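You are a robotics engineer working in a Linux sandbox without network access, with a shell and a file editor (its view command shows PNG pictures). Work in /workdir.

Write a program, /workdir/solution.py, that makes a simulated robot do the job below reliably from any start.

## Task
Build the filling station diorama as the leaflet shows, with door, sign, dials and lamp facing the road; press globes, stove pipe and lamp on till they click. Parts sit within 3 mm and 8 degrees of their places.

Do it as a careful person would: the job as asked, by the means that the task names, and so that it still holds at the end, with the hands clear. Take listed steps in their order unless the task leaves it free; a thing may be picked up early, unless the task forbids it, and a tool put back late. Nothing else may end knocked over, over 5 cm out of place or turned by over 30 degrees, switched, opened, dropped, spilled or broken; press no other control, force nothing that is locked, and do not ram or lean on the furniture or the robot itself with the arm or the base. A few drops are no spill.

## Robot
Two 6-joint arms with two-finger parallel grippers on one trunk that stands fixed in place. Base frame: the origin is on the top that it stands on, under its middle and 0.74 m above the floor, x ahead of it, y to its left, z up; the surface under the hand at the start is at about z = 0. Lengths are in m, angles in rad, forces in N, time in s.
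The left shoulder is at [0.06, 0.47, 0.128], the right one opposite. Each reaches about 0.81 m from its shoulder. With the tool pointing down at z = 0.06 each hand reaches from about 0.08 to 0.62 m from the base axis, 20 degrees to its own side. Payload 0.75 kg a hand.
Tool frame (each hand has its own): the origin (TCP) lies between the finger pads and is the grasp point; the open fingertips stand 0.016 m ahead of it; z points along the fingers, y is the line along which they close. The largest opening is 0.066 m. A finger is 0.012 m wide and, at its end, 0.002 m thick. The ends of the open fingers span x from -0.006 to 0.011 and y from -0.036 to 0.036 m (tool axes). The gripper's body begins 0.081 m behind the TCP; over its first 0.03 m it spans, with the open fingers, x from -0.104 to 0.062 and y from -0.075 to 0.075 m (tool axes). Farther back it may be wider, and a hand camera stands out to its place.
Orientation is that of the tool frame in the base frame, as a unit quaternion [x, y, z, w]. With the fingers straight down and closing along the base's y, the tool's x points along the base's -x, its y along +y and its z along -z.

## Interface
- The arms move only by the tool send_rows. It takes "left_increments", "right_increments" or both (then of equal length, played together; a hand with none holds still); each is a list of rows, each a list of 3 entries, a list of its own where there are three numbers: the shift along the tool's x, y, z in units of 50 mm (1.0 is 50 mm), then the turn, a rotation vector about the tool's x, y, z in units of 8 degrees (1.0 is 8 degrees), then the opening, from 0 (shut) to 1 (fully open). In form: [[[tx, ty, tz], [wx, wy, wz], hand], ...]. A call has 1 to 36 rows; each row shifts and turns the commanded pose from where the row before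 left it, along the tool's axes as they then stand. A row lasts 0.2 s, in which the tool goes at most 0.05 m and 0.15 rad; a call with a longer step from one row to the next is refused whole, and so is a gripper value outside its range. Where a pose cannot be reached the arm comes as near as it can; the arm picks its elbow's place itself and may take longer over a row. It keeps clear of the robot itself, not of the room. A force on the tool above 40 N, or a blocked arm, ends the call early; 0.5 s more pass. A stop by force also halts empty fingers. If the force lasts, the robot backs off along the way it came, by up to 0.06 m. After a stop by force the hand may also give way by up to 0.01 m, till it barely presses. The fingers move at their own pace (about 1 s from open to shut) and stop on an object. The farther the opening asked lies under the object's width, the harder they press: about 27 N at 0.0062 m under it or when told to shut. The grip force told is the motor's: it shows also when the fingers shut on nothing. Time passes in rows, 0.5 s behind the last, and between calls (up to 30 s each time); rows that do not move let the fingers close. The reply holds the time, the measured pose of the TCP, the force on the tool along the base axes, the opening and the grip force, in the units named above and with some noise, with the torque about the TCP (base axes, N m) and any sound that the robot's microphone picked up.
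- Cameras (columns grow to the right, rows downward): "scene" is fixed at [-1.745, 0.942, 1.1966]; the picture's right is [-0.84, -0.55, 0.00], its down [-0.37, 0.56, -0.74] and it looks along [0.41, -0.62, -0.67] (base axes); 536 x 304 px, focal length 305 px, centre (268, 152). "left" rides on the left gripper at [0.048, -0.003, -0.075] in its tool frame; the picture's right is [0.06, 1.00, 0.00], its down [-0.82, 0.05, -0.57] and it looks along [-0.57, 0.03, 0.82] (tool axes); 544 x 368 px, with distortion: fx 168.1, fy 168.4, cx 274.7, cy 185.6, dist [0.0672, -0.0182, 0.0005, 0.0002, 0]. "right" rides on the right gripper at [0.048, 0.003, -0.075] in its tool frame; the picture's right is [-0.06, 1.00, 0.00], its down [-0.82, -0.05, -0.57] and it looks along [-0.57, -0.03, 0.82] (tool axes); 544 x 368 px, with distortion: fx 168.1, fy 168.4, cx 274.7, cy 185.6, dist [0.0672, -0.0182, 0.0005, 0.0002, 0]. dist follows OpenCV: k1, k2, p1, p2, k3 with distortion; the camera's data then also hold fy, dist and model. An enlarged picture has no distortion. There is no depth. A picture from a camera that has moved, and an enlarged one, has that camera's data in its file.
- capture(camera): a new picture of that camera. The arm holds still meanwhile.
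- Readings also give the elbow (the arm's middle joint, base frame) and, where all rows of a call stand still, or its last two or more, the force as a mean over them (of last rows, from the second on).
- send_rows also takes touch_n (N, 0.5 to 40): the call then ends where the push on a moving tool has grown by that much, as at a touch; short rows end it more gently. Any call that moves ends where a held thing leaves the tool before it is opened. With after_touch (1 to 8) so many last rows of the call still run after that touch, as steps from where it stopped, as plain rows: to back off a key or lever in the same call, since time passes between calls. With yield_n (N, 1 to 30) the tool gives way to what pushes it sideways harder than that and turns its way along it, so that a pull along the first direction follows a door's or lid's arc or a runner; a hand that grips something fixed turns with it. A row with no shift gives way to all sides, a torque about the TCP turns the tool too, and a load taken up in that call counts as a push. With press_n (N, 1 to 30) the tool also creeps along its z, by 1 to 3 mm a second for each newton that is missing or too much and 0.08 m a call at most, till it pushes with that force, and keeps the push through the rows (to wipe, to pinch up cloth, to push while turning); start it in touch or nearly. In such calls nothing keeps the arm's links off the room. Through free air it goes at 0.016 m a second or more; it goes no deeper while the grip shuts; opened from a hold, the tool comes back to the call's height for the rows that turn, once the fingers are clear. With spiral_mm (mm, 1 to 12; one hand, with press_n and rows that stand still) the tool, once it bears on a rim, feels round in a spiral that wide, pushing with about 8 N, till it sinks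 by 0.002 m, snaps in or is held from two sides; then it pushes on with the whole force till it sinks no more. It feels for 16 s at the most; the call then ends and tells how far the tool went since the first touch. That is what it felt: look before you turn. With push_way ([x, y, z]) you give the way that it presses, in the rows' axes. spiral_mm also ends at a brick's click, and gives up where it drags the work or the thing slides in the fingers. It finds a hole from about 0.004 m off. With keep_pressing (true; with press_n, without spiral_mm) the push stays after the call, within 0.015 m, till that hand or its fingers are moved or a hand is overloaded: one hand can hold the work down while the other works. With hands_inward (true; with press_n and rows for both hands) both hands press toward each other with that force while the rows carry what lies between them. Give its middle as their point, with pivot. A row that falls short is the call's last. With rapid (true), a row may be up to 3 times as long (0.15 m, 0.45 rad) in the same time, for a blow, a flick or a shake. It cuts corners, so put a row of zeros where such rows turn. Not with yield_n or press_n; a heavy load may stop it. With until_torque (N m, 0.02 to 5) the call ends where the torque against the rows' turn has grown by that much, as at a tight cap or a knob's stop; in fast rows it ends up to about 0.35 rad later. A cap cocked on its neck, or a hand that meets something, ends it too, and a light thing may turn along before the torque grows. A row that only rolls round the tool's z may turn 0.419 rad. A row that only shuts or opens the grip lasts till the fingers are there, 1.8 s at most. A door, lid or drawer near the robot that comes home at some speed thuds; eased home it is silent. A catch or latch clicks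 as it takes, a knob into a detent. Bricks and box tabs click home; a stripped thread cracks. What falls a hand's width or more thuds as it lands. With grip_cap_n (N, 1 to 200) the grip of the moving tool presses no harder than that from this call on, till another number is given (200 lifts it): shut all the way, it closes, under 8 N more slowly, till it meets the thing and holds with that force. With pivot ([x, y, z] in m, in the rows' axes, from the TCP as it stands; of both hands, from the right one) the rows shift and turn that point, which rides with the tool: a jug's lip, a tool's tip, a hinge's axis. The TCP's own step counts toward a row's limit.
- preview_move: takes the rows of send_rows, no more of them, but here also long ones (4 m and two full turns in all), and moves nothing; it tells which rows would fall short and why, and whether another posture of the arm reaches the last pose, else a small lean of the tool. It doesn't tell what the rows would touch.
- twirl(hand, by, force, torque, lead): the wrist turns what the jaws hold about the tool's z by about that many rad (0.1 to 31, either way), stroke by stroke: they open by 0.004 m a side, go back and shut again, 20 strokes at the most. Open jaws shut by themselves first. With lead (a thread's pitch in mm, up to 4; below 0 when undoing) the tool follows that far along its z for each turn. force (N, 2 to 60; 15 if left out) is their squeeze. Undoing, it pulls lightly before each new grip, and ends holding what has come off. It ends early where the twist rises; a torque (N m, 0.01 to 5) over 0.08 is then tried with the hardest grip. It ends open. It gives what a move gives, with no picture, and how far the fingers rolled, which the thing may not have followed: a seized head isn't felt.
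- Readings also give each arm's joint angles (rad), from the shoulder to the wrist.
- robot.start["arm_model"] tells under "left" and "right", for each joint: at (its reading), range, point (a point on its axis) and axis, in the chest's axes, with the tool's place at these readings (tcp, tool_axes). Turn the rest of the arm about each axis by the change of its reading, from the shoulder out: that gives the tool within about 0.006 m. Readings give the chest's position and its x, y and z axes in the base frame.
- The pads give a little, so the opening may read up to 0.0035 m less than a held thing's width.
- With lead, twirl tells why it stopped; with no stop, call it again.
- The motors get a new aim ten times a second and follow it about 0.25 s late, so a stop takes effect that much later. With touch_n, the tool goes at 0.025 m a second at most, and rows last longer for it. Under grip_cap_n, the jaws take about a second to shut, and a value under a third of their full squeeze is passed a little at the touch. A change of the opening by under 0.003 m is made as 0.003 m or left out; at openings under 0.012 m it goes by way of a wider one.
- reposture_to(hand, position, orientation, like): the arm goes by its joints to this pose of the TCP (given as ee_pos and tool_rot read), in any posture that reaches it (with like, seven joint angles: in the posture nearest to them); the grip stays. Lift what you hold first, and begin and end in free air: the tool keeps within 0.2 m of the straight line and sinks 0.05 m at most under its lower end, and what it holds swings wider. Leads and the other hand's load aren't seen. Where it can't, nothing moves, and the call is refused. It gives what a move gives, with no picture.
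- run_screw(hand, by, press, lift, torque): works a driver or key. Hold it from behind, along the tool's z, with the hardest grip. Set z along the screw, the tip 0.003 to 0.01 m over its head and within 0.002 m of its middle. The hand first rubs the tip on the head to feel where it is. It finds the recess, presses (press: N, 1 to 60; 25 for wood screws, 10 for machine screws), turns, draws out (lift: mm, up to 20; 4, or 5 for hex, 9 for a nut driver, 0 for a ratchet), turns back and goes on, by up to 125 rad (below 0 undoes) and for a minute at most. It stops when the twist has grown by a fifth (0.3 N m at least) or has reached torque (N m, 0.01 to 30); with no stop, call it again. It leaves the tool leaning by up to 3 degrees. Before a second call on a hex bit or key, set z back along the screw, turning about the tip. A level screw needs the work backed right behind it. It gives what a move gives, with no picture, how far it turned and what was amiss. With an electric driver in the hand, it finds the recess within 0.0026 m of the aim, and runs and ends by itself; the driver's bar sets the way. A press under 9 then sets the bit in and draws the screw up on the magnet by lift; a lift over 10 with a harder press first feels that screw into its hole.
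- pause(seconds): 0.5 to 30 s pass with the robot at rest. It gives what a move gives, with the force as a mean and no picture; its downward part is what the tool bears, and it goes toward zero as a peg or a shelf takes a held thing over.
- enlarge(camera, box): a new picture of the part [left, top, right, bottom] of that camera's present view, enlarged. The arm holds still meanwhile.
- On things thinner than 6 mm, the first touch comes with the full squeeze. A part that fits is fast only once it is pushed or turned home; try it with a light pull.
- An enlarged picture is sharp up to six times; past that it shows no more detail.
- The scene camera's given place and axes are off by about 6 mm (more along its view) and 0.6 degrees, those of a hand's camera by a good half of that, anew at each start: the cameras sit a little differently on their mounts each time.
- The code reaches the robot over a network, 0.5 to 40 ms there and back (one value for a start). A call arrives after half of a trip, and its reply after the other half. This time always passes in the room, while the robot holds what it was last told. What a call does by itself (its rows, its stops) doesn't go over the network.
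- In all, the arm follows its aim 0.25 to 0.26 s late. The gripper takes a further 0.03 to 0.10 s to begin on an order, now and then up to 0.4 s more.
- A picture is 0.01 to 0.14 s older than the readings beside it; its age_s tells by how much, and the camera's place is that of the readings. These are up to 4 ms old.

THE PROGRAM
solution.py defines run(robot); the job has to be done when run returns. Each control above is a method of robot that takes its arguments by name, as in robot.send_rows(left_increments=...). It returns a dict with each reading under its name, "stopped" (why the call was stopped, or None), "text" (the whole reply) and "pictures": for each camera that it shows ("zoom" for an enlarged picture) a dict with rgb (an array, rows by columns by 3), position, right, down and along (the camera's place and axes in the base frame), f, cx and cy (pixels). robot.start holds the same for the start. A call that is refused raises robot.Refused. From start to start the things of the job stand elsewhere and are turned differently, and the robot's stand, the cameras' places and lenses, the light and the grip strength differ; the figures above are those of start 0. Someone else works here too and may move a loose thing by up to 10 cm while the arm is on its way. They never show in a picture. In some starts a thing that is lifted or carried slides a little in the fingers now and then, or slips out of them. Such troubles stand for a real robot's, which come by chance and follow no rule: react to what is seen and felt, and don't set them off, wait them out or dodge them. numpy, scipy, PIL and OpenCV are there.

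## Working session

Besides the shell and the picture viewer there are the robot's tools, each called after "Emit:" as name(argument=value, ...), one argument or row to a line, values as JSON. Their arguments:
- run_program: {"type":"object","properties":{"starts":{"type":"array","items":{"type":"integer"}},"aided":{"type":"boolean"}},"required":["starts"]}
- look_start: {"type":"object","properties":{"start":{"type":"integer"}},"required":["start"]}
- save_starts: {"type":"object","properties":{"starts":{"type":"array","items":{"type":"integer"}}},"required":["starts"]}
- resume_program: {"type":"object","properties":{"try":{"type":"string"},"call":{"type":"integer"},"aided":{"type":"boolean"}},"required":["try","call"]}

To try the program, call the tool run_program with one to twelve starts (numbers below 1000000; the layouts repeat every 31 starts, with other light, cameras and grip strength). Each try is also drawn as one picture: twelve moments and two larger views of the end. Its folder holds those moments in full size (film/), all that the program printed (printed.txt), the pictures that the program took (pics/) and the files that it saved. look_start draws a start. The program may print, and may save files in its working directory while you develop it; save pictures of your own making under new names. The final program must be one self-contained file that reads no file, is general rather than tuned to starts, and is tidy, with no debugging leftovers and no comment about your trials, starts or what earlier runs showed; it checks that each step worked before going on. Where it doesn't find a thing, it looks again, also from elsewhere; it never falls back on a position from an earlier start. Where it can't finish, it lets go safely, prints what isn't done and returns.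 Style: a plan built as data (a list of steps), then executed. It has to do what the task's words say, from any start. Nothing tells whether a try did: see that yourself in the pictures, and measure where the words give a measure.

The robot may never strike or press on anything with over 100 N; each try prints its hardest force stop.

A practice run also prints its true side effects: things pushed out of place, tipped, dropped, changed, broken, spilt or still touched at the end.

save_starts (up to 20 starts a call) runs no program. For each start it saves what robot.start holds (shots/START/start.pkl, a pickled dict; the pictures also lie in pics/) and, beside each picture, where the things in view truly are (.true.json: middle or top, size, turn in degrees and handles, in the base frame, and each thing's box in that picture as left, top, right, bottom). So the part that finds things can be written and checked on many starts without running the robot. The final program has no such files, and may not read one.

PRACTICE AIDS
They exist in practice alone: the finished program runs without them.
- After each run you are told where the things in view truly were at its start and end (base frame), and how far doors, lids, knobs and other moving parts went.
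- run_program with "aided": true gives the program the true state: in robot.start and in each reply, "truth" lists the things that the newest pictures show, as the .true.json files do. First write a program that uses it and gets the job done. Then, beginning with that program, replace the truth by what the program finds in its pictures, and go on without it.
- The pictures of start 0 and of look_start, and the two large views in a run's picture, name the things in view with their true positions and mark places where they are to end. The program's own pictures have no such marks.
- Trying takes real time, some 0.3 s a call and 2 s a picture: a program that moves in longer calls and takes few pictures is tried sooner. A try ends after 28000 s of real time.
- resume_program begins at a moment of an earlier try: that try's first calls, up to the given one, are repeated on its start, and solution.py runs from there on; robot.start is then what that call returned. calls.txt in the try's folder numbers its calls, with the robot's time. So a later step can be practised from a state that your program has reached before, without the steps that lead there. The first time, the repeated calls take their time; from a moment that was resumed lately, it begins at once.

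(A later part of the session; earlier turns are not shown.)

```bash
cd /workdir && cat src/30_vision.py src/40_kin.py src/45_belief.py
```

```text
# ---------------------------------------------------------------- pictures and edge fitting

class View:
    """One picture as a pinhole camera sees it; `pose` is the camera's place in the room."""

    def __init__(self, picture):
        rgb = picture["rgb"]
        self.size = np.array(rgb.shape[1::-1])
        self.f = float(picture["f"])
        self.centre = np.array([picture["cx"], picture["cy"]]) - 0.5
        if "dist" in picture:
            given = np.array([[self.f, 0, self.centre[0]], [0, picture["fy"], self.centre[1]], [0, 0, 1]])
            self.f *= 1.065
            plain = np.array([[self.f, 0, self.centre[0]], [0, self.f, self.centre[1]], [0, 0, 1]])
            maps = cv2.initUndistortRectifyMap(given, np.array(picture["dist"], float), None, plain,
                                               tuple(int(n) for n in self.size), cv2.CV_32FC1)
            rgb = cv2.remap(rgb, *maps, cv2.INTER_CUBIC, borderMode=cv2.BORDER_REPLICATE)
        self.rgb = rgb
        self.soft = cv2.GaussianBlur(rgb.astype(np.float32), (0, 0), 0.7)
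        self.margin = 3
        axes = np.stack([picture[k] for k in ("right", "down", "along")], 1)
        self.pose = frame(Rotation.from_matrix(axes).as_matrix(), picture["position"])
        self.gain = np.ones(3, np.float32)
        self.arm, self.hand, self.oriented = None, [], False

    @property
    def eye(self):
        return self.pose[:3, 3]

    def project(self, points):
        local = (points - self.eye) @ self.pose[:3, :3]
        depth = np.maximum(local[..., 2:], 1e-4)
        return self.centre + self.f * local[..., :2] / depth, depth[..., 0]

    def rays(self, pixels):
        return unit(np.c_[(pixels - self.centre) / self.f, np.ones(len(pixels))]) @ self.pose[:3, :3].T

    def inside(self, pixels, margin=0):
        edge = self.margin + margin
        return np.all((pixels > edge) & (pixels < self.size - 1 - edge), -1)

    def colours(self, pixels):
        grid = np.asarray(pixels, np.float32).reshape(len(pixels), -1, 2)
        got = [cv2.remap(self.soft, grid[k:k + 30000], None, cv2.INTER_LINEAR, borderMode=cv2.BORDER_REPLICATE)
               for k in range(0, len(grid), 30000)]
        return np.minimum(np.concatenate(got).reshape(*pixels.shape[:-1], 3) * self.gain, 255 * self.gain.min())

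    def grid(self, step):
        u, v = np.meshgrid(*(np.arange(self.margin, n - self.margin, step, dtype=float) for n in self.size))
        return np.c_[u.ravel(), v.ravel()]

    def balance(self, bodies):
        """Sets exposure and white balance by the large level surfaces in view."""
        pixels = self.grid(14)
        _, paint, normal, _ = cast(bodies + self.hand, self.eye, self.rays(pixels))
        colours = self.soft[pixels[:, 1].astype(int), pixels[:, 0].astype(int)]
        use = np.isin(paint, GROUND_PAINTS) & (normal[:, 2] > 0.9) & (colours.max(1) < 250)
        if use.sum() > 15:
            ratio = np.log(PAINT_RGB[paint[use]] / (colours[use] + 1))
            level = ratio.mean(1, keepdims=True)
            self.gain = np.exp(np.percentile(level, 40) + np.median(ratio - level, 0)).astype(np.float32)


@dataclass
class Outline:
    """Points on a body's visible edges, with the picture's normal and the paint on either side."""
    points: np.ndarray
    normals: np.ndarray
    paints: np.ndarray
    weights: np.ndarray
    edge: np.ndarray
    part: np.ndarray


def outline(view, body, others, spacing):
    model, rot = body.model, body.pose[:3, :3]
    to_camera = inv(view.pose) @ body.pose
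    sight = apply(inv(body.pose), view.eye) - model.edges[:, 0]
    facing = np.einsum("eij,ej->ei", model.edges[:, 2:], sight) > model.fillet[:, None]
    rim = facing[:, 0] ^ facing[:, 1]
    grazing = model.flat & (np.sum(model.edges[:, 2] * unit(sight), 1) < 0.17)
    edge = np.flatnonzero(rim | (facing[:, 0] & model.sharp & ~grazing))
    a, b = apply(to_camera, model.edges[edge, 0]), apply(to_camera, model.edges[edge, 1])
    low, high = -view.centre / view.f, (view.size - view.centre) / view.f
    walls = np.array([[1, 0, -low[0]], [-1, 0, high[0]], [0, 1, -low[1]], [0, -1, high[1]], [0, 0, 1]])
    at_a, at_b = (p @ walls.T - [0, 0, 0, 0, 0.02] for p in (a, b))
    cut = at_a / (at_a - at_b + 1e-15)
    t0, t1 = np.where(at_a < 0, cut, 0).max(1), np.where(at_b < 0, cut, 1).min(1)
    keep = (t1 > t0) & ~np.any((at_a < 0) & (at_b < 0), 1)
    edge, t0, t1, a, b = edge[keep], t0[keep], t1[keep], a[keep], b[keep]
    a, b = a + t0[:, None] * (b - a), a + t1[:, None] * (b - a)
    along = view.f * (b[:, :2] / b[:, 2:] - a[:, :2] / a[:, 2:])
    length = np.linalg.norm(along, axis=1)
    count = np.floor(np.minimum(length / spacing, 3 * np.sqrt(length / spacing)) + (edge * 0.618) % 1).astype(int)
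    k = np.repeat(np.arange(len(edge)), count)
    s = (np.arange(len(k)) - np.repeat(np.cumsum(count) - count, count) + 0.5) / count[k]
    s = s * a[k, 2] / (s * a[k, 2] + (1 - s) * b[k, 2])
    part, edge = t0[k] + s * (t1 - t0)[k], edge[k]
    first, last, side, other = np.moveaxis(model.edges[edge], 1, 0)
    outward = unit(np.cross(last - first, sight[edge]))
    outward *= np.sign(np.sum(outward * (side + other), 1, keepdims=True))
    outward = np.where(rim[edge, None], outward, unit(side + other))
    points = first + part[:, None] * (last - first) + model.fillet[edge, None] * outward
    normals = unit(along[k, ::-1] * [1, -1])
    world = apply(body.pose, points)
    pixels, depth = view.project(world)
    aside = (1.8 + 0.12 * model.fillet[edge] * view.f / depth)[:, None] * normals
    probes = np.concatenate([pixels - aside, pixels + aside, pixels])
    dist, paint, normal, owner = (x.reshape(3, len(k), *x.shape[1:])
                                  for x in cast([body] + others + view.hand, view.eye, view.rays(probes)))
    reach = np.linalg.norm(world - view.eye, axis=1)
    hidden = (dist[2] < reach - 0.5 * MM - 2 * model.fillet[edge]) | np.any(owner[:2] > len(others), 0)
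    alike = paint[0] == paint[1]
    seam = alike & (np.sum(normal[0] * normal[1], 1) > 0.85) & (np.abs(dist[0] - dist[1]) < 4 * MM)
    keep = ~hidden & ~seam & np.any(owner[:2] == 0, 0) & view.inside(pixels)
    weights = np.where(alike, 0.4, 1.0) * np.where(rim[edge] | model.flat[edge], 1.0, 0.6)
    weights *= PAINT_TRUST[paint[:2]].min(0)
    keep &= weights > 0
    return Outline(points[keep], normals[keep], paint[:2].T[keep], weights[keep], edge[keep], part[keep])


def probe(view, pixels, line, reach):
    """Looks along each normal for edges between the expected paints: their offsets, merits and bare strengths."""
    steps = np.arange(-reach - 5, reach + 6)
    tangents = line.normals[:, ::-1] * [1, -1]
    spots = pixels[:, None] + steps[:, None] * line.normals[:, None]
    colours = sum(view.colours(spots + d * tangents[:, None]) for d in (-1.3, 0.0, 1.3)) / 3
    tones = tone(colours)
    root = np.power(colours + 6, 0.8)
    slope = np.linalg.norm(root[:, 2:] - root[:, :-2], axis=2)
    left, mid, right = slope[:, 3:-5], slope[:, 4:-4], slope[:, 5:-3]
    offsets = steps[5:-5] + np.clip(0.5 * (left - right) / np.minimum(left + right - 2 * mid, -1e-6), -0.5, 0.5)
    near = (tones[:, 2:-8] + tones[:, 3:-7]) / 2, (tones[:, 7:-3] + tones[:, 8:-2]) / 2
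    far = tones[:, :-10], tones[:, 10:]
    paints = line.paints.T[..., None]
    dimmer = np.min([np.where(paints[k] < 0, 9, PAINT_TONE[paints[k], 0] - near[k][..., 0]) for k in (0, 1)], 0)
    shadow = np.clip(dimmer - 0.3, 0, 0.7)[..., None] * np.float32(X)
    suits = [np.maximum(likeness(near[k] + shadow, paints[k]), 0.6 * likeness(far[k] + shadow, paints[k])) for k in (0, 1)]
    contrast = (near[1] - near[0]) ** 2 @ np.float32([3, 1, 1])
    peak = (mid >= left) & (mid > right) & view.inside(spots[:, 5:-5])
    strength = peak * mid ** 2 / (mid ** 2 + 2.2 ** 2) * contrast / (contrast + 0.07 ** 2)
    merit = strength * (0.12 + 0.88 * suits[0]) * (0.12 + 0.88 * suits[1])
    best = np.argsort(-merit, axis=1)[:, :4]
    return [np.take_along_axis(x, best, 1) for x in (offsets, merit, strength)]


def leverage(view, body, line, pivot):
    """An outline's pixels, how far they shift for a step of the body about a point, and their noise."""
    world = apply(body.pose, line.points)
    pixels, depth = view.project(world)
    pull = np.c_[line.normals * view.f, -np.sum(line.normals * (pixels - view.centre), 1)]
    pull = (pull / depth[:, None]) @ view.pose[:3, :3].T
    return pixels, np.c_[pull, np.cross(world - pivot, pull)], np.hypot(0.6, 0.12 * MM * view.f / depth)


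@dataclass
class Fit:
    move: np.ndarray
    cov: np.ndarray
    support: float = 0.0
    shape: float = 0.0
    count: int = 0


def fit(views, bodies, others, about, cov, origin=np.eye(4), spacing=7.0, loosest=25.0):
    """Finds the rigid motion of `bodies` that lays their edges on those in the views.

    The motion is expected near `origin`, with covariance `cov` about the point `about`.
    `others` only hide things and give the background. `support` tells how much of the outline
    was found in the end between the right colours, `shape` how much between any."""
    prior, move, doubt = np.linalg.inv(cov), np.eye(4), cov
    for stage in range(5):
        moved = [Body(b.model, move @ b.pose) for b in bodies]
        pivot = apply(move, about)
        rows = []
        for view, body in product(views, moved):
            line = outline(view, body, [b for b in moved if b is not body] + others, spacing)
            if not len(line.points):
                continue
            pixels, jac, floor = leverage(view, body, line, pivot)
            loose = np.minimum(np.sqrt(np.sum((jac @ doubt) * jac, 1)), loosest)
            reach = int(np.percentile(loose, 85) * 2.5 + 4)
            rows.append((jac, *probe(view, pixels, line, reach), line.weights, floor, loose))
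        if not rows:
            return Fit(move, cov)
        jac, offsets, merit, strength, weights, floor, loose = (np.concatenate(x) for x in zip(*rows))
        away = gap(move, origin, apply(origin, about))
        step = np.zeros(6)
        if stage == 0:
            step, loose = vote(jac, offsets, merit, weights, floor, away, cov)
        for share in (1.0, 0.7, 0.5, 0.3, 0.15, 0.0) if stage < 3 else (0.3, 0.0, 0.0):
            sigma = np.hypot(floor, share * loose)[:, None]
            miss = offsets - (jac @ step)[:, None]
            belief = merit * np.exp(-0.5 * (miss / (1.4 * sigma)) ** 2)
            belief /= belief.sum(1, keepdims=True) + 0.12
            trust = belief.sum(1) * weights / (4 * sigma[:, 0] ** 2)
            aim = np.sum(belief * offsets, 1) / (belief.sum(1) + 1e-9)
            posterior = np.linalg.inv(prior + (jac.T * trust) @ jac)
            step = posterior @ (jac.T @ (trust * aim) - prior @ away)
        move = nudge(step, pivot) @ move
        doubt = 9 * posterior + 0.1 * np.outer(step, step)
        if stage and np.percentile(np.abs(jac @ step) / floor, 90) < 0.4:
            break
    support, shape = (np.max(x * np.exp(-0.5 * (miss / (2 * sigma)) ** 2), 1) @ weights / weights.sum() for x in (merit, strength))
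    return Fit(move, posterior, support, shape, len(weights))


def vote(jac, offsets, merit, weights, floor, away, cov):
    """Random search for the step that most edge points agree on, and how loosely it is known."""
    rng = np.random.default_rng(0)
    some = rng.permutation(len(jac))[:260]
    root, prior = np.linalg.cholesky(cov), np.linalg.inv(cov)
    loose = np.sqrt(np.sum((jac @ cov) * jac, 1))
    steps, scale = np.array([np.zeros(6), -away]), 1.0
    for scale in (1.2, 0.5, 0.22, 0.1):
        tries = np.concatenate([steps, np.repeat(steps, 480 // len(steps), 0)
                                + scale * rng.normal(size=(480 // len(steps) * len(steps), 6)) @ root.T])
        sigma = np.hypot(floor, 0.3 * scale * loose)[some, None]
        miss = (offsets[some] - (tries @ jac[some].T)[..., None]).astype(np.float32)
        agree = np.max(merit[some] / (1 + (miss / sigma) ** 2), 2) @ weights[some] / weights[some].sum()
        agree -= 0.004 * np.sum(((tries + away) @ prior) * (tries + away), 1)
        steps = tries[np.argsort(-agree)[:12]]
    return steps[0], 0.12 * loose


# ---------------------------------------------------------------- the arms' build
# Six angles: waist, shoulder, elbow, forearm roll, wrist pitch, wrist roll.

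SHOULDER = {"left": np.array([0.06, 0.47, 0.128]), "right": np.array([0.06, -0.47, 0.128])}
JOINT_AXES = np.array([Z, Y, Y, Z, Y, Z])
LINKS = np.array([[0, 0, 0], [0.05955, 0, 0.3], [0, 0, 0.3], [0, 0, 0], [0, 0, 0], [0, 0, 0.2]])
LOWEST = np.array([-2.6, -0.6, 0.45, -2.9, 0.3, -2.95])
HIGHEST = np.array([2.6, 1.17, 2.62, 2.9, 2.12, 2.95])
STIFFNESS = np.array([70, 255, 250, 55, 105, 11])
WIDEST, FINGER_TIP, FINGER_MIDDLE, FINGER_LEAN = 0.066, 0.016, 0.0039, 0.11
FINGER_BASE = ((-28, 28), (6, 34), (-76, -45))
HOUSING_BOXES = [((-30, 32), (-78, 78), (-108, -76)), ((25, 62), (-19, 19), (-90, -68)),
                 ((-104, -28), (-24, 24), (-135, -92)), ((-30, 30), (-30, 30), (-230, -135))]
FINGER, HOUSING = finger_model(), Model([box(*bounds, "other") for bounds in HOUSING_BOXES])
HALO = Model([box(*np.add(bounds, (-25, 25)), "other") for bounds in HOUSING_BOXES + [((-25, 25), (-35, 35), (-76, 0))]])
MIRROR = np.diag([1.0, -1, 1, 1])


def forward(hand, q):
    """The tool's pose for one set of angles or a stack of them, and its step for a turn of each joint."""
    rot, pos, points, axes = np.eye(3), SHOULDER[hand] + 0 * q[..., :3], [], []
    for k, (axis, link) in enumerate(zip(JOINT_AXES, LINKS)):
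        rot = rot @ Rotation.from_rotvec(q[..., k, None] * axis).as_matrix()
        points.append(pos)
        axes.append(rot @ axis)
        pos = pos + rot @ link
    jac = np.stack([np.concatenate([np.cross(a, pos - p), a], -1) for a, p in zip(axes, points)], -1)
    return frame(rot, pos), jac


def joints(hand, poses):
    """Joint angles for one pose or a stack of them; out of reach, the elbow angle is too small."""
    rot = poses[..., :3, :3]
    x, y, z = np.moveaxis(poses[..., :3, 3] - LINKS[5, 2] * rot[..., 2] - SHOULDER[hand], -1, 0)
    waist, out = np.arctan2(y, x), np.hypot(x, y)
    upper, lower, crook = norm(LINKS[1]), LINKS[2, 2], np.arctan2(LINKS[1, 0], LINKS[1, 2])
    bend = np.arccos(np.clip((out ** 2 + z ** 2 - upper ** 2 - lower ** 2) / (2 * upper * lower), -1, 1))
    shoulder = np.arctan2(out, z) - np.arctan2(lower * np.sin(bend), upper + lower * np.cos(bend)) - crook
    cw, sw, cp, sp = np.cos(waist), np.sin(waist), np.cos(shoulder + bend + crook), np.sin(shoulder + bend + crook)
    forearm = np.stack([np.stack([cw * cp, sw * cp, -sp], -1), np.stack([-sw, cw, 0 * sp], -1),
                        np.stack([cw * sp, sw * sp, cp], -1)], -2)
    m = forearm @ rot
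    return np.stack([waist, shoulder, bend + crook, np.arctan2(m[..., 1, 2], m[..., 0, 2]),
                     np.arccos(np.clip(m[..., 2, 2], -1, 1)), np.arctan2(m[..., 2, 1], -m[..., 2, 0])], -1)


def dead_band(q):
    """The middle and half the width of the range in which a command may lead a joint that stands still."""
    lever = forward(HANDS[0], q)[1][..., 2, :]
    upper = LINKS[1, 2] * np.sin(q[..., 1]) + LINKS[1, 0] * np.cos(q[..., 1])
    fore = LINKS[2, 2] * np.sin(q[..., 1] + q[..., 2])
    hand = -lever[..., 1] - upper - fore
    sag, half = 0.04 * lever, np.array([1.9, 3.7, 6.5, 2.6, 2.7, 1.8]) / 1000 + 0 * q
    sag[..., 1], sag[..., 2] = -0.0535 * (upper + 0.6 * fore + 0.15 * hand), -0.042 * (0.6 * fore + 0.3 * hand)
    half[..., 1] += 0.53 * np.abs(sag[..., 1])
    return sag, half


def least_angles(q):
    """The lower ends of the joints' ranges. Turned aside, the upper arm may lean back less: a wall may be near."""
    return LOWEST + np.clip(0.38 * (np.abs(q[..., :1]) - 0.7), 0, 0.21) * np.eye(6)[1]


def forearm(hand, q):
    """Points along the forearm, from the elbow to the wrist."""
    waist, lift, bend = (q[..., k, None] for k in range(3))
    length = np.linspace(0, LINKS[2, 2], 9)
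    out = LINKS[1, 2] * np.sin(lift) + LINKS[1, 0] * np.cos(lift) + length * np.sin(lift + bend)
    up = LINKS[1, 2] * np.cos(lift) - LINKS[1, 0] * np.sin(lift) + length * np.cos(lift + bend)
    return SHOULDER[hand] + np.stack([out * np.cos(waist), out * np.sin(waist), up], -1)


def off_mast(hand, q):
    """The room that the forearm has beside the mast."""
    return np.linalg.norm(forearm(hand, q)[..., :2], axis=-1).min(-1) - 0.07


def slack(hand, q):
    """How far the joints are from the ends of their comfortable range; below zero outside it."""
    return np.minimum(np.minimum(q - least_angles(q), HIGHEST - q).min(-1), 6 * off_mast(hand, q) - 0.1)


def fingers(tool, opening):
    return [Body(FINGER, tool @ side @ shift(y=opening / 2)) for side in (np.eye(4), MIRROR)]


def gripper(tool, opening):
    return fingers(tool, opening) + [Body(HOUSING, tool)]


def shell(x, y, z, spacing=21):
    """Points on the faces of a box (mm)."""
    spans = [np.linspace(a, b, int(np.ceil((b - a) / spacing)) + 1) for a, b in (x, y, z)]
    return np.array([p for p in product(*spans) if p[0] in x or p[1] in y or p[2] in z]) * MM


def finger_span(back):
    """Where a finger begins and ends along the tool's x, at a distance behind its tip."""
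    return -1.6 * MM - 0.39 * back, 9.4 * MM + 0.19 * back


def shut_hull():
    """Points on the shut gripper: where each lies, the room it needs, and how it moves as the fingers open."""
    rows = [(*point, 7 * MM, 0) for bounds in HOUSING_BOXES for point in shell(*bounds)]
    rows += [(x, side * y, z, 4 * MM, side / 2) for x, y, z in shell(*FINGER_BASE, 16) for side in (-1, 1)]
    for back, side in product(np.array([0, 3, 6, 10, 14, 19, 25, 32, 40, 50, 60]) * MM, (-1, 1)):
        inner, outer = FINGER_LEAN * back, min(2 * MM + 0.47 * back, 9 * MM + 0.3 * back)
        rows += [(x, side * y, FINGER_TIP - back, 0.08 * max(back - 10 * MM, 0), side / 2)
                 for x in np.linspace(*finger_span(back), 4) for y in (inner, outer)]
    rows = np.array(rows)
    return rows[:, :3], rows[:, 3], rows[:, 4:] * Y


HULL, HULL_NEEDS, HULL_OPENS = shut_hull()


def hull(opening):
    """Points on the gripper, for one opening or for each of a list."""
    return HULL + np.asarray(opening)[..., None, None] * HULL_OPENS


# ---------------------------------------------------------------- what is believed, and how firmly

class Belief:
    """One Kalman filter over the errors of all its members: arms, cameras, base and parts."""

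    def __init__(self):
        self.cov, self.members = np.zeros((0, 0)), []

    def enrol(self, member, cov):
        self.cov = block_diag(self.cov, cov)
        self.members.append(member)
        return slice(len(self.cov) - len(cov), len(self.cov))

    def reset(self, block, cov):
        self.cov[block, :] = self.cov[:, block] = 0
        self.cov[block, block] = cov

    def relative(self, thing, other, about):
        """The step of a thing against another about a point, per unit of each error, and its covariance."""
        jac = carry(about) @ (thing.motion() - other.motion())
        return jac, jac @ self.cov @ jac.T

    def learn(self, thing, other, about, measure, noise):
        """Takes in a measurement of a thing against another; `measure` turns a prior covariance into a Fit."""
        jac, known = self.relative(thing, other, about)
        found = measure(known + noise)
        if found.support:
            gain = self.cov @ jac.T @ np.linalg.inv(known + noise)
            exact = self.cov @ jac.T @ np.linalg.inv(known + 1e-4 * noise)
            wanted = inv(other.pose) @ nudge(jac @ gain @ gap(found.move, np.eye(4), about), about) @ thing.pose
            self.cov -= gain @ (known + noise - found.cov) @ gain.T
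            self.cov = (self.cov + self.cov.T) / 2
            for _ in range(3):
                errors = exact @ gap(other.pose @ wanted, thing.pose, about)
                for member in self.members:
                    member.correct(errors[member.block])
        return found


class Thing:
    """Something rigid that rides on a parent, or stands in the room. Its error is a step in the parent's axes."""

    def __init__(self, belief, model, parent=None, pose=np.eye(4), cov=np.zeros((6, 6))):
        self.belief, self.model = belief, model
        self.centre = np.zeros(3) if model is None else model.middle
        self.block = belief.enrol(self, cov)
        self.put(parent, pose, cov)

    def put(self, parent, pose, cov):
        self.parent, self.local = parent, pose if parent is None else inv(parent.pose) @ pose
        self.belief.reset(self.block, cov)

    def loosen(self, cov):
        self.belief.cov[self.block, self.block] += cov

    def correct(self, step):
        self.local = nudge(step, apply(self.local, self.centre)) @ self.local

    @property
    def pose(self):
        return self.local if self.parent is None else self.parent.pose @ self.local

    @property
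    def middle(self):
        return apply(self.pose, self.centre)

    def motion(self):
        """The thing's step about the room's origin per unit of each error."""
        if self.parent is None:
            jac, axes = np.zeros((6, len(self.belief.cov))), np.eye(3)
        else:
            jac, axes = self.parent.motion(), self.parent.pose[:3, :3]
        jac[:, self.block] = carry(-self.middle) @ block_diag(axes, axes)
        return jac
```

```bash
cd /workdir && cat src/50_arm.py src/55_room.py src/58_parts.py
```

```text
# ---------------------------------------------------------------- moving an arm

class Setback(Exception):
    """A step didn't go as planned; it may be tried again."""


def line(start, end, shares):
    """Poses along the straight way from one pose to another."""
    step = gap(end, start, start[:3, 3])
    shares = np.asarray(shares)[:, None]
    return frame(Rotation.from_rotvec(shares * step[3:]).as_matrix() @ start[:3, :3], start[:3, 3] + shares * step[:3])


def eased(count):
    """Shares of a way for so many rows, with a soft start and end."""
    return 0.5 - 0.5 * np.cos(np.arange(1, count + 1) * np.pi / count)


class Arm:
    """One arm. Its joints truly stand at their readings plus an offset, some play, and a sag under load.

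    `pose` is the tool's true pose as far as it is known. `lead` is how far the command lies ahead
    of the readings: friction holds each joint still till that exceeds its dead band."""
    OFFSET, PLAY, SAG = 2.2 * DEG, 0.12 * DEG, 0.02

    def __init__(self, room, hand):
        self.room, self.hand, self.belief = room, hand, room.belief
        self.errors, self.mount = np.zeros((3, 6)), np.eye(4)
        joint_cov = np.diag(np.repeat([self.OFFSET, self.PLAY, self.SAG], 6) ** 2)
        self.block = self.belief.enrol(self, block_diag(joint_cov, spread(2 * MM, 0.15)))
        self.lead, self.held, self.parked = np.zeros(6), None, False
        self.q = joints(hand, self.read_pose(room.robot.start))
        self.read(room.robot.start)
        self.asked = self.opening
        self.lens = room.robot.start["pictures"][hand]
        mounted = inv(self.read_pose(room.robot.start)) @ View(self.lens).pose
        self.camera = Thing(self.belief, None, self, self.pose @ mounted, spread(3.5 * MM, 0.35))
        self.jaws = Thing(self.belief, None, self, self.pose)

    def read_pose(self, reply):
        return frame(Rotation.from_quat(reply[self.hand + "_tool_rot"]).as_matrix(), reply[self.hand + "_ee_pos"])

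    def read(self, reply):
        q = joints(self.hand, self.read_pose(reply))
        kept = np.exp(-np.abs(q - self.q).sum() / 1.5)
        play = slice(self.block.start + 6, self.block.start + 12)
        self.belief.cov[play] *= kept
        self.belief.cov[:, play] *= kept
        self.belief.cov[play, play] += (1 - kept ** 2) * self.PLAY ** 2 * np.eye(6)
        self.errors[1] *= kept
        self.q, self.opening = q, reply[self.hand + "_finger_gap"]
        self.force = np.array(reply[self.hand + "_wrist_force"])
        self.lever = forward(self.hand, q)[1][2]
        self.correct(np.zeros(24))

    def correct(self, step):
        self.errors += step[:18].reshape(3, 6)
        self.mount = nudge(step[18:], SHOULDER[self.hand]) @ self.mount
        pose, self.jac = forward(self.hand, self.q + self.errors[0] + self.errors[1] + self.errors[2] * self.lever)
        self.pose = self.mount @ pose

    def loosen(self, angle):
        offsets = slice(self.block.start, self.block.start + 6)
        self.belief.cov[offsets, offsets] += angle ** 2 * np.eye(6)

    def loosen_mount(self):
        """Lets the arm's stand take up what the board's place, once settled on, is off by."""
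        mount = slice(self.block.start + 18, self.block.stop)
        self.belief.cov[mount, mount] += spread([0.015, 0.015, 0], 0)

    def motion(self):
        jac = np.zeros((6, len(self.belief.cov)))
        by_joint = carry(-self.pose[:3, 3]) @ self.jac
        jac[:, self.block] = np.c_[by_joint, by_joint, by_joint * self.lever, carry(-SHOULDER[self.hand])]
        return jac

    def aim(self, poses):
        """The readings at which the tool truly stands at a pose, or at each of a stack."""
        q = joints(self.hand, inv(self.mount) @ poses)
        return q - self.errors[0] - self.errors[1] - self.errors[2] * forward(self.hand, q)[1][..., 2, :]

    def reaches(self, poses):
        return slack(self.hand, joints(self.hand, inv(self.mount) @ poses) - self.errors[0])

    def above(self, pose, height):
        """The readings with the tool higher up; it leans away from the shoulder as far as it takes to get there."""
        across = unit(np.cross(pose[:3, 3] - SHOULDER[self.hand], Z))
        q = self.aim(np.array([nudge(np.r_[height * Z, lean * DEG * across], pose[:3, 3]) @ pose for lean in range(0, 41, 8)]))
        q = q[np.argmax(np.minimum(slack(self.hand, q), 0))]
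        return np.clip(q, least_angles(q), HIGHEST)

    def place_at(self, q):
        """The tool's true pose at given readings."""
        return self.mount @ forward(self.hand, q + self.errors[0] + self.errors[2] * forward(self.hand, q)[1][..., 2, :])[0]

    def send(self, commands):
        """Plays rows that take the commanded joints through the given angles. Returns the last reply."""
        poses = forward(self.hand, np.vstack([self.q + self.lead, commands]))[0]
        rows, self.parked = [], False
        for step in inv(poses[:-1]) @ poses[1:]:
            shifts, turns = step[:3, 3] / 0.05, rotvec(step) / (8 * DEG)
            pieces = int(max(norm(shifts), norm(turns)) / 0.98) + 1
            rows += [[(spin(-turns * 8 * DEG * k / pieces) @ shifts / pieces).tolist(), (turns / pieces).tolist(),
                      float(np.clip(self.asked / WIDEST, 0, 1))] for k in range(pieces)]
        for first in range(0, len(rows), 36):
            reply = self.room.call("send_rows", **{self.hand + "_increments": rows[first:first + 36]})
            if reply["stopped"]:
                break
        self.lead = np.zeros(6) if reply["stopped"] else commands[-1] - self.q
        return reply

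    def follow(self, path):
        """Takes the readings through the given angles, with each command a dead band ahead."""
        sag, half = dead_band(np.vstack([self.q, path]))
        strain, commands = np.clip((self.lead - sag[0]) / half[0], -1, 1), []
        for k, move in enumerate(np.diff(np.vstack([self.q, path]), axis=0), 1):
            strain = np.clip(strain + 8 * move / half[k], -1, 1)
            commands.append(path[k - 1] + sag[k] + strain * half[k])
        reply = self.send(np.array(commands))
        if reply["stopped"]:
            raise Setback(f"the {self.hand} arm was stopped: {reply['stopped']}")
        return strain

    def go(self, path):
        """Follows a path through free air. What the dead bands can't account for is taken as a steady pull."""
        strain = self.follow(path)
        sag, half = dead_band(self.q)
        self.lead = np.clip(self.lead, sag + np.where(strain >= 1, 0.5, -1) * half, sag + np.where(strain <= -1, -0.5, 1) * half)

    def straight(self, pose, pace):
        """The readings along the straight way to a pose, at no more than `pace` metres a row."""
        step = gap(pose, self.pose, self.pose[:3, 3])
        return self.aim(line(self.pose, pose, eased(int(1.6 * max(norm(step[:3]) / pace, norm(step[3:]) / 0.1)) + 1)))

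    def glide(self, pose, pace=0.02):
        if self.reaches(pose) < -0.12:
            raise Setback(f"the {self.hand} arm cannot reach there")
        self.go(self.straight(pose, pace))

    def miss(self, pose, point):
        """The step that is left to a pose, about a point."""
        return gap(pose, self.pose, point)

    def close_in(self, pose, within, point=None, tries=6):
        """Corrects the tool's pose till a point that rides on it lies within a distance of its aim."""
        local = np.zeros(3) if point is None else apply(inv(self.pose), point)
        for _ in range(tries):
            left = self.miss(pose, apply(self.pose, local))
            if norm(left[:3]) < within and norm(left[3:]) < 0.5 * DEG + 5 * within:
                break
            self.glide(pose)

    def swing(self, stops):
        """Moves joint by joint through a list of postures."""
        path = []
        for start, end in zip([self.q] + stops, stops):
            shares = np.linspace(0, 1, 21)[:, None]
            poses = forward(self.hand, start + shares * (end - start))[0]
            steps = inv(poses[:-1]) @ poses[1:]
            longest = max(np.linalg.norm(steps[:, :3, 3], axis=1).max() / 0.042, np.linalg.norm(rotvec(steps), axis=1).max() / 0.125)
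            path.extend(start + eased(int(32 * longest) + 1)[:, None] * (end - start))
        self.go(np.array(path))

    def grip(self, opening):
        self.asked = opening
        self.send(np.tile(self.q + self.lead, (2, 1)))

    def bear(self, force, point, posture):
        """Leans on what the tool touches at a point in that posture, with a force beyond the joints' friction."""
        strain = self.jac.T @ np.r_[force, np.cross(point - self.pose[:3, 3], force)] / STIFFNESS
        sag, half = dead_band(posture)
        return self.send(np.linspace(self.q + self.lead, posture + sag + strain + half * np.tanh(strain / half), 4)[1:])


# ---------------------------------------------------------------- the room: looking and finding a way

DOWN = np.diag([-1.0, 1, -1])
PICTURE_NOISE = spread(0.12 * MM, 0.08)
SIZE_DOUBT = 0.2 * MM
CLEAR_SHAPE = 0.68
CRUISING_HEIGHT = 0.1


def leaning(azimuth, tilt, roll):
    """Tool orientations whose fingers lean by `tilt` toward `azimuth`, rolled about the fingers."""
    angles = np.stack(np.broadcast_arrays(azimuth, -np.asarray(tilt)), -1).reshape(-1, 2)
    rolls = np.broadcast_arrays(azimuth, tilt, roll)[2].reshape(-1, 1)
    return Rotation.from_euler("ZY", angles).as_matrix() @ DOWN @ Rotation.from_euler("z", rolls).as_matrix()


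def facing(point, spot):
    """The pose of a tool at a spot whose camera has a point in the middle of its view."""
    way = point - spot
    return frame(leaning(np.arctan2(way[1], way[0]), np.arctan2(norm(way[:2]), -way[2]) - 33 * DEG, 0)[0], spot)


def by_size(view, thing):
    """The noise that a thing's doubtful size brings into its distance from the camera."""
    step = np.r_[(thing.middle - view.eye) * SIZE_DOUBT / thing.model.radius, 0, 0, 0]
    return np.outer(step, step)


def corners(model, pose, margin):
    return apply(pose, np.array(list(product(*zip(model.low - margin, model.high + margin)))))


class Room:
    """The robot and all that is known to stand round it."""

    def __init__(self, robot):
        self.robot, self.belief, self.arms = robot, Belief(), {}
        self.arms = {hand: Arm(self, hand) for hand in HANDS}
        self.table = Body(table_model(), np.eye(4))
        self.board = Thing(self.belief, board_model())
        self.base = Thing(self.belief, base_model())
        self.parts, self.bounds, self.clicks = [], [], 0

    def call(self, control, **arguments):
        try:
            reply = getattr(self.robot, control)(**arguments)
        except self.robot.Refused as refusal:
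            raise Setback(f"{control} was refused: {refusal}") from refusal
        for arm in self.arms.values():
            if arm.hand + "_ee_pos" in reply:
                arm.read(reply)
        self.clicks += any(sound in str(reply.get("heard")) for sound in ("snap", "click"))
        return reply

    def other(self, arm):
        return self.arms[HANDS[arm.hand == HANDS[0]]]

    def bodies(self, without=()):
        """All that shows in a picture, but for the hands."""
        things = [self.table, self.board, self.base] + [p for p in self.parts if p.found] + [p.rack for p in self.parts if p.rack]
        return [Body(t.model, t.pose) for t in things if t not in without]

    def relief(self, without=()):
        held = [arm.held for arm in self.arms.values()]
        return Relief(self.bodies([*without, *held]) + self.bounds)

    def obstacles(self, arm):
        """The relief of all that a hand has to keep clear of, the other hand included."""
        return Relief(self.bodies([arm.held]) + self.bounds + [Body(HALO, self.other(arm).pose)])

    # ------------------------------------------------------------ pictures

    def view(self, arm, picture):
        view = View(picture)
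        view.arm = arm
        self.aim_view(view)
        view.balance(self.bodies())
        return view

    def aim_view(self, view):
        arm, other = view.arm, self.other(view.arm)
        view.pose, view.hand = arm.camera.pose, fingers(arm.pose, arm.opening) + gripper(other.pose, other.opening)

    def snap(self, arm, points=None):
        """A picture from a hand's camera: the whole view, or an enlargement that holds the given points."""
        if points is None:
            return self.view(arm, self.call("capture", camera=arm.hand)["pictures"][arm.hand])
        lens = arm.lens
        local = apply(inv(arm.camera.pose), points)
        size = np.array(lens["rgb"].shape[1::-1])
        pixels = local[:, :2] / np.maximum(local[:, 2:], 0.02) * lens["f"] + [lens["cx"], lens["cy"]]
        low, high = np.clip(pixels.min(0), 0, size), np.clip(pixels.max(0), 0, size)
        span = size * np.clip(((high - low) / size).max(), 1 / 6, 1)
        corner = np.clip((low + high - span) / 2, 0, size - span)
        return self.enlarge(arm, [int(round(n)) for n in (*corner, *(corner + span))])

    def enlarge(self, arm, part):
        return self.view(arm, self.call("enlarge", camera=arm.hand, box=part)["pictures"]["zoom"])

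    def focus(self, view, thing):
        """The point about which a thing is measured in a view."""
        return view.eye + 0.15 * view.pose[:3, 2] if thing in (self.board, self.base) else thing.middle

    def doubt(self, view, thing):
        return self.belief.relative(thing, view.arm.camera, self.focus(view, thing))[1]

    def match(self, view, thing, riders, cov, start=np.zeros(6)):
        """Fits a thing, with what rides on it, to a view, beginning a step away from its believed pose."""
        about, things = self.focus(view, thing), (thing, *riders)
        moved = nudge(start, about)
        found = fit([view], [Body(t.model, moved @ t.pose) for t in things], self.bodies(things), apply(moved, about), cov)
        return replace(found, move=found.move @ moved)

    def observe(self, view, thing, riders=(), least=0.15, noise=PICTURE_NOISE):
        """Learns from how a thing shows in a view. The result has no support if it doesn't show well enough."""
        def measure(cov):
            found = self.match(view, thing, riders, 1.5 * cov)
            if found.count < 12 or found.shape < (0.45 if found.support >= least else CLEAR_SHAPE):
                found.support = 0.0
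            return found

        found = self.belief.learn(thing, view.arm.camera, self.focus(view, thing), measure, noise + by_size(view, thing))
        self.aim_view(view)
        return found

    def regain(self, view, thing, jolt):
        """Observes a thing that may have been jolted out of its believed pose, by some times `jolt`."""
        axes = block_diag(*[thing.parent.pose[:3, :3]] * 2)
        known = 1.5 * (self.doubt(view, thing) + PICTURE_NOISE)
        near = self.match(view, thing, (), known)
        if near.shape < 0.8 and near.count >= 12:
            scale = np.repeat([1, thing.model.radius], 3)
            ways, sizes, _ = np.linalg.svd(jolt * np.outer(scale, scale))
            steps = [times * ways[:, k] * np.sqrt(sizes[k]) / scale for k in range(3) for times in (-3, -1.5, 1.5, 3)]
            tries = [self.match(view, thing, (), known + axes @ jolt @ axes.T, axes @ step) for step in [np.zeros(6)] + steps]
            far = max(tries, key=lambda f: (f.shape + f.support / 2) * min(1, f.count / (0.8 * near.count)))
            if far.shape > max(near.shape + 0.15, CLEAR_SHAPE) and far.support > near.support and far.count > 0.7 * near.count:
                thing.put(thing.parent, far.move @ thing.pose, jolt / 9 + axes.T @ known @ axes)
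        return self.observe(view, thing)

    def calibrate(self, view):
        """Learns from the fingers in a view how the camera sits on the hand."""
        arm, hand = view.arm, view.hand[:2]
        view.hand = []
        found = self.belief.learn(arm.jaws, arm.camera, view.eye, lambda cov: fit([view], hand, [], view.eye, cov), PICTURE_NOISE)
        self.aim_view(view)
        return found

    def orient(self, view):
        """Learns from base and board in a view where the camera is, and whether the base has been pushed."""
        built = [p for p in self.parts if p.placed]
        if self.doubt(view, self.base)[:3, :3].trace() > (4 * MM) ** 2:
            self.observe(view, self.board, [self.base, *built], 0.3, spread(1.5 * MM, 0.5))
        found = self.observe(view, self.base, built, 0.36)
        if not found.support and found.count >= 12:
            if found.count > 80 and self.match(view, self.base, built, spread(12 * MM, 1.5)).support > 0.42:
                view.arm.loosen(0.6 * DEG)
                self.base.loosen(spread([8 * MM, 8 * MM, 0], [0, 0, 1.5]))
            found = self.observe(view, self.base, built, 0.22)
        view.oriented = found.support > 0
        self.observe(view, self.board, least=0.3)

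    def look(self, arm, points=None):
        view = self.snap(arm, points)
        self.orient(view)
        return view

    # ------------------------------------------------------------ ways through free air

    def bulk(self, arm):
        """Points on a hand and its load, in the tool's frame, and the room that each needs."""
        points, needs = hull(max(arm.opening, arm.asked)), HULL_NEEDS
        if arm.held:
            load = apply(arm.held.local, np.concatenate([skin(arm.held.model)[0], arm.held.model.points[::4]]))
            points, needs = np.concatenate([points, load]), np.r_[needs, np.zeros(len(load))]
        return points, needs

    def vantage(self, arm, poses, thing, doubt):
        """Of the poses that a hand reaches with room to spare, the one whose view would best settle a doubt."""
        points, needs = self.bulk(arm)
        poses, other, body = np.array(poses), self.other(arm), Body(thing.model, thing.pose)
        room = (self.obstacles(arm).room(apply(poses, points)) - needs).min(1)
        limbs = forearm(arm.hand, arm.aim(poses))[:, :, None] - forearm(other.hand, other.q)
        apart = np.linalg.norm(limbs, axis=3).min((1, 2)) - 0.13
        ease = np.min([room / (8 * MM), arm.reaches(poses) / 0.02, apart / 0.01, np.ones(len(poses))], 0)
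        view, levers = View(arm.lens), np.array([carry(p - thing.middle)[:3] for p in corners(thing.model, thing.pose, 0)])
        view.f, view.centre, view.size = 3 * view.f, 3 * view.centre, 3 * view.size
        known = np.linalg.inv(doubt + PICTURE_NOISE)

        def doubt_left(pose):
            view.pose, view.hand = pose @ arm.camera.local, fingers(pose, arm.asked) + gripper(other.pose, other.opening)
            line = outline(view, body, self.bodies([thing]), 9.0)
            _, jac, floor = leverage(view, body, line, thing.middle)
            seen = np.linalg.inv((jac.T * line.weights / (16 * floor ** 2)) @ jac + known / 100)
            left = np.linalg.inv(known + np.linalg.inv(seen + PICTURE_NOISE + by_size(view, thing)))
            return np.sum(levers @ left * levers)

        return min(poses[ease == ease.max()], key=doubt_left)

    def route(self, arm, goal):
        """Postures that lead to a goal posture, rising as far as it takes to keep clear."""
        points, needs = self.bulk(arm)
        relief, end, best = self.obstacles(arm), arm.place_at(goal), (-np.inf, None)
        least = [max(CRUISING_HEIGHT - apply(pose, points)[:, 2].min(), 0) for pose in (arm.pose, end)]
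        least = np.array(least) * (norm((end - arm.pose)[:2, 3]) > 0.1)
        for rise in np.maximum(sorted(product((0, 0.04, 0.08, 0.13, 0.19), repeat=2), key=sum), least):
            stops = [arm.above(pose, up) for up, pose in zip(rise, (arm.pose, end)) if up > 0.01] + [goal]
            path = np.concatenate([np.linspace(a, b, int(np.abs(b - a).max() / 0.02) + 2) for a, b in zip([arm.q] + stops, stops)])
            poses = arm.place_at(path)
            room = np.minimum((relief.room(apply(poses, points)) - needs / 2).min(1), off_mast(arm.hand, path))
            to_start, to_end = (np.linalg.norm(poses[:, :3, 3] - p[:3, 3], axis=1) for p in (arm.pose, end))
            wanted = np.minimum(np.minimum(room[0] + 0.2 * to_start, room[-1] + 0.2 * to_end) - 4 * MM, 10 * MM)
            spare = (room - wanted).min()
            if spare > best[0] and not np.any((room < 0) & (wanted > 4 * MM)):
                best = spare, stops
            if spare >= 0:
                break
        if best[1] is None:
            raise Setback(f"the {arm.hand} arm finds no clear way")
        return best[1]

    def travel(self, arm, pose):
        """Takes a hand to a pose through free air, after the other one has made way."""
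        self.park(self.other(arm))
        arm.swing(self.route(arm, arm.aim(pose)))

    def park(self, arm):
        """Takes a hand to its own side, from where its camera watches the base."""
        if not arm.parked:
            spot = np.array([0.27, np.sign(SHOULDER[arm.hand][1]) * 0.42, 0.2])
            arm.swing(self.route(arm, arm.aim(facing(self.base.middle, spot))))
            if not arm.held and arm.asked < WIDEST:
                arm.grip(WIDEST)
            arm.parked = True

    def stand_by(self, arm, thing, doubt):
        """Brings a free hand to where it best sees what the other one holds."""
        side = np.sign(SHOULDER[arm.hand][1])
        poses = [facing(thing.middle, thing.middle + [out * np.cos(angle), side * out * np.sin(angle), up])
                 for angle, out, up in product(np.array([75, 105, 130, 150, 170]) * DEG, (0.13, 0.17, 0.23), (0.05, 0.1, 0.15))]
        pose = self.vantage(arm, [arm.pose] + poses, thing, doubt)
        if norm(pose - arm.pose) > 0:
            arm.swing(self.route(arm, arm.aim(pose)))


@dataclass(frozen=True)
class Step:
    """One part's place on its host: position (mm), turn (degrees), and how far it slides down onto it (mm)."""
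    name: str
    kind: str
    host: str
    at: tuple
    depth: float
    turn: float = 0.0
    clicks: bool = False


class Part(Thing):
    def __init__(self, room, step):
        self.step, self.name, self.kind = step, step.name, KINDS[step.kind]
        super().__init__(room.belief, self.kind.model)
        self.host = next((p for p in room.parts if p.name == step.host), room.base)
        self.found, self.placed, self.rack, self.move = False, False, None, None
        self.merit, self.odds, self.mishaps, self.refuted = 0.0, 0.0, 0.0, []

    def weigh(self, evidence):
        """Adds to the odds against the part's being reversed. Tells whether the belief had to be reversed."""
        wrong, self.odds = self.odds + evidence < 0, abs(self.odds + evidence)
        if wrong:
            self.local = self.local @ self.kind.reverse
        return wrong

    @property
    def rise(self):
        """How far the part has to be lifted to be free."""
        return max(self.step.depth * MM * (self.parent is self.host) + 0.012, 0.025)

    @property
    def seat(self):
        return self.host.pose @ shift(*np.array(self.step.at) * MM) @ turn(Z, self.step.turn * DEG)
```

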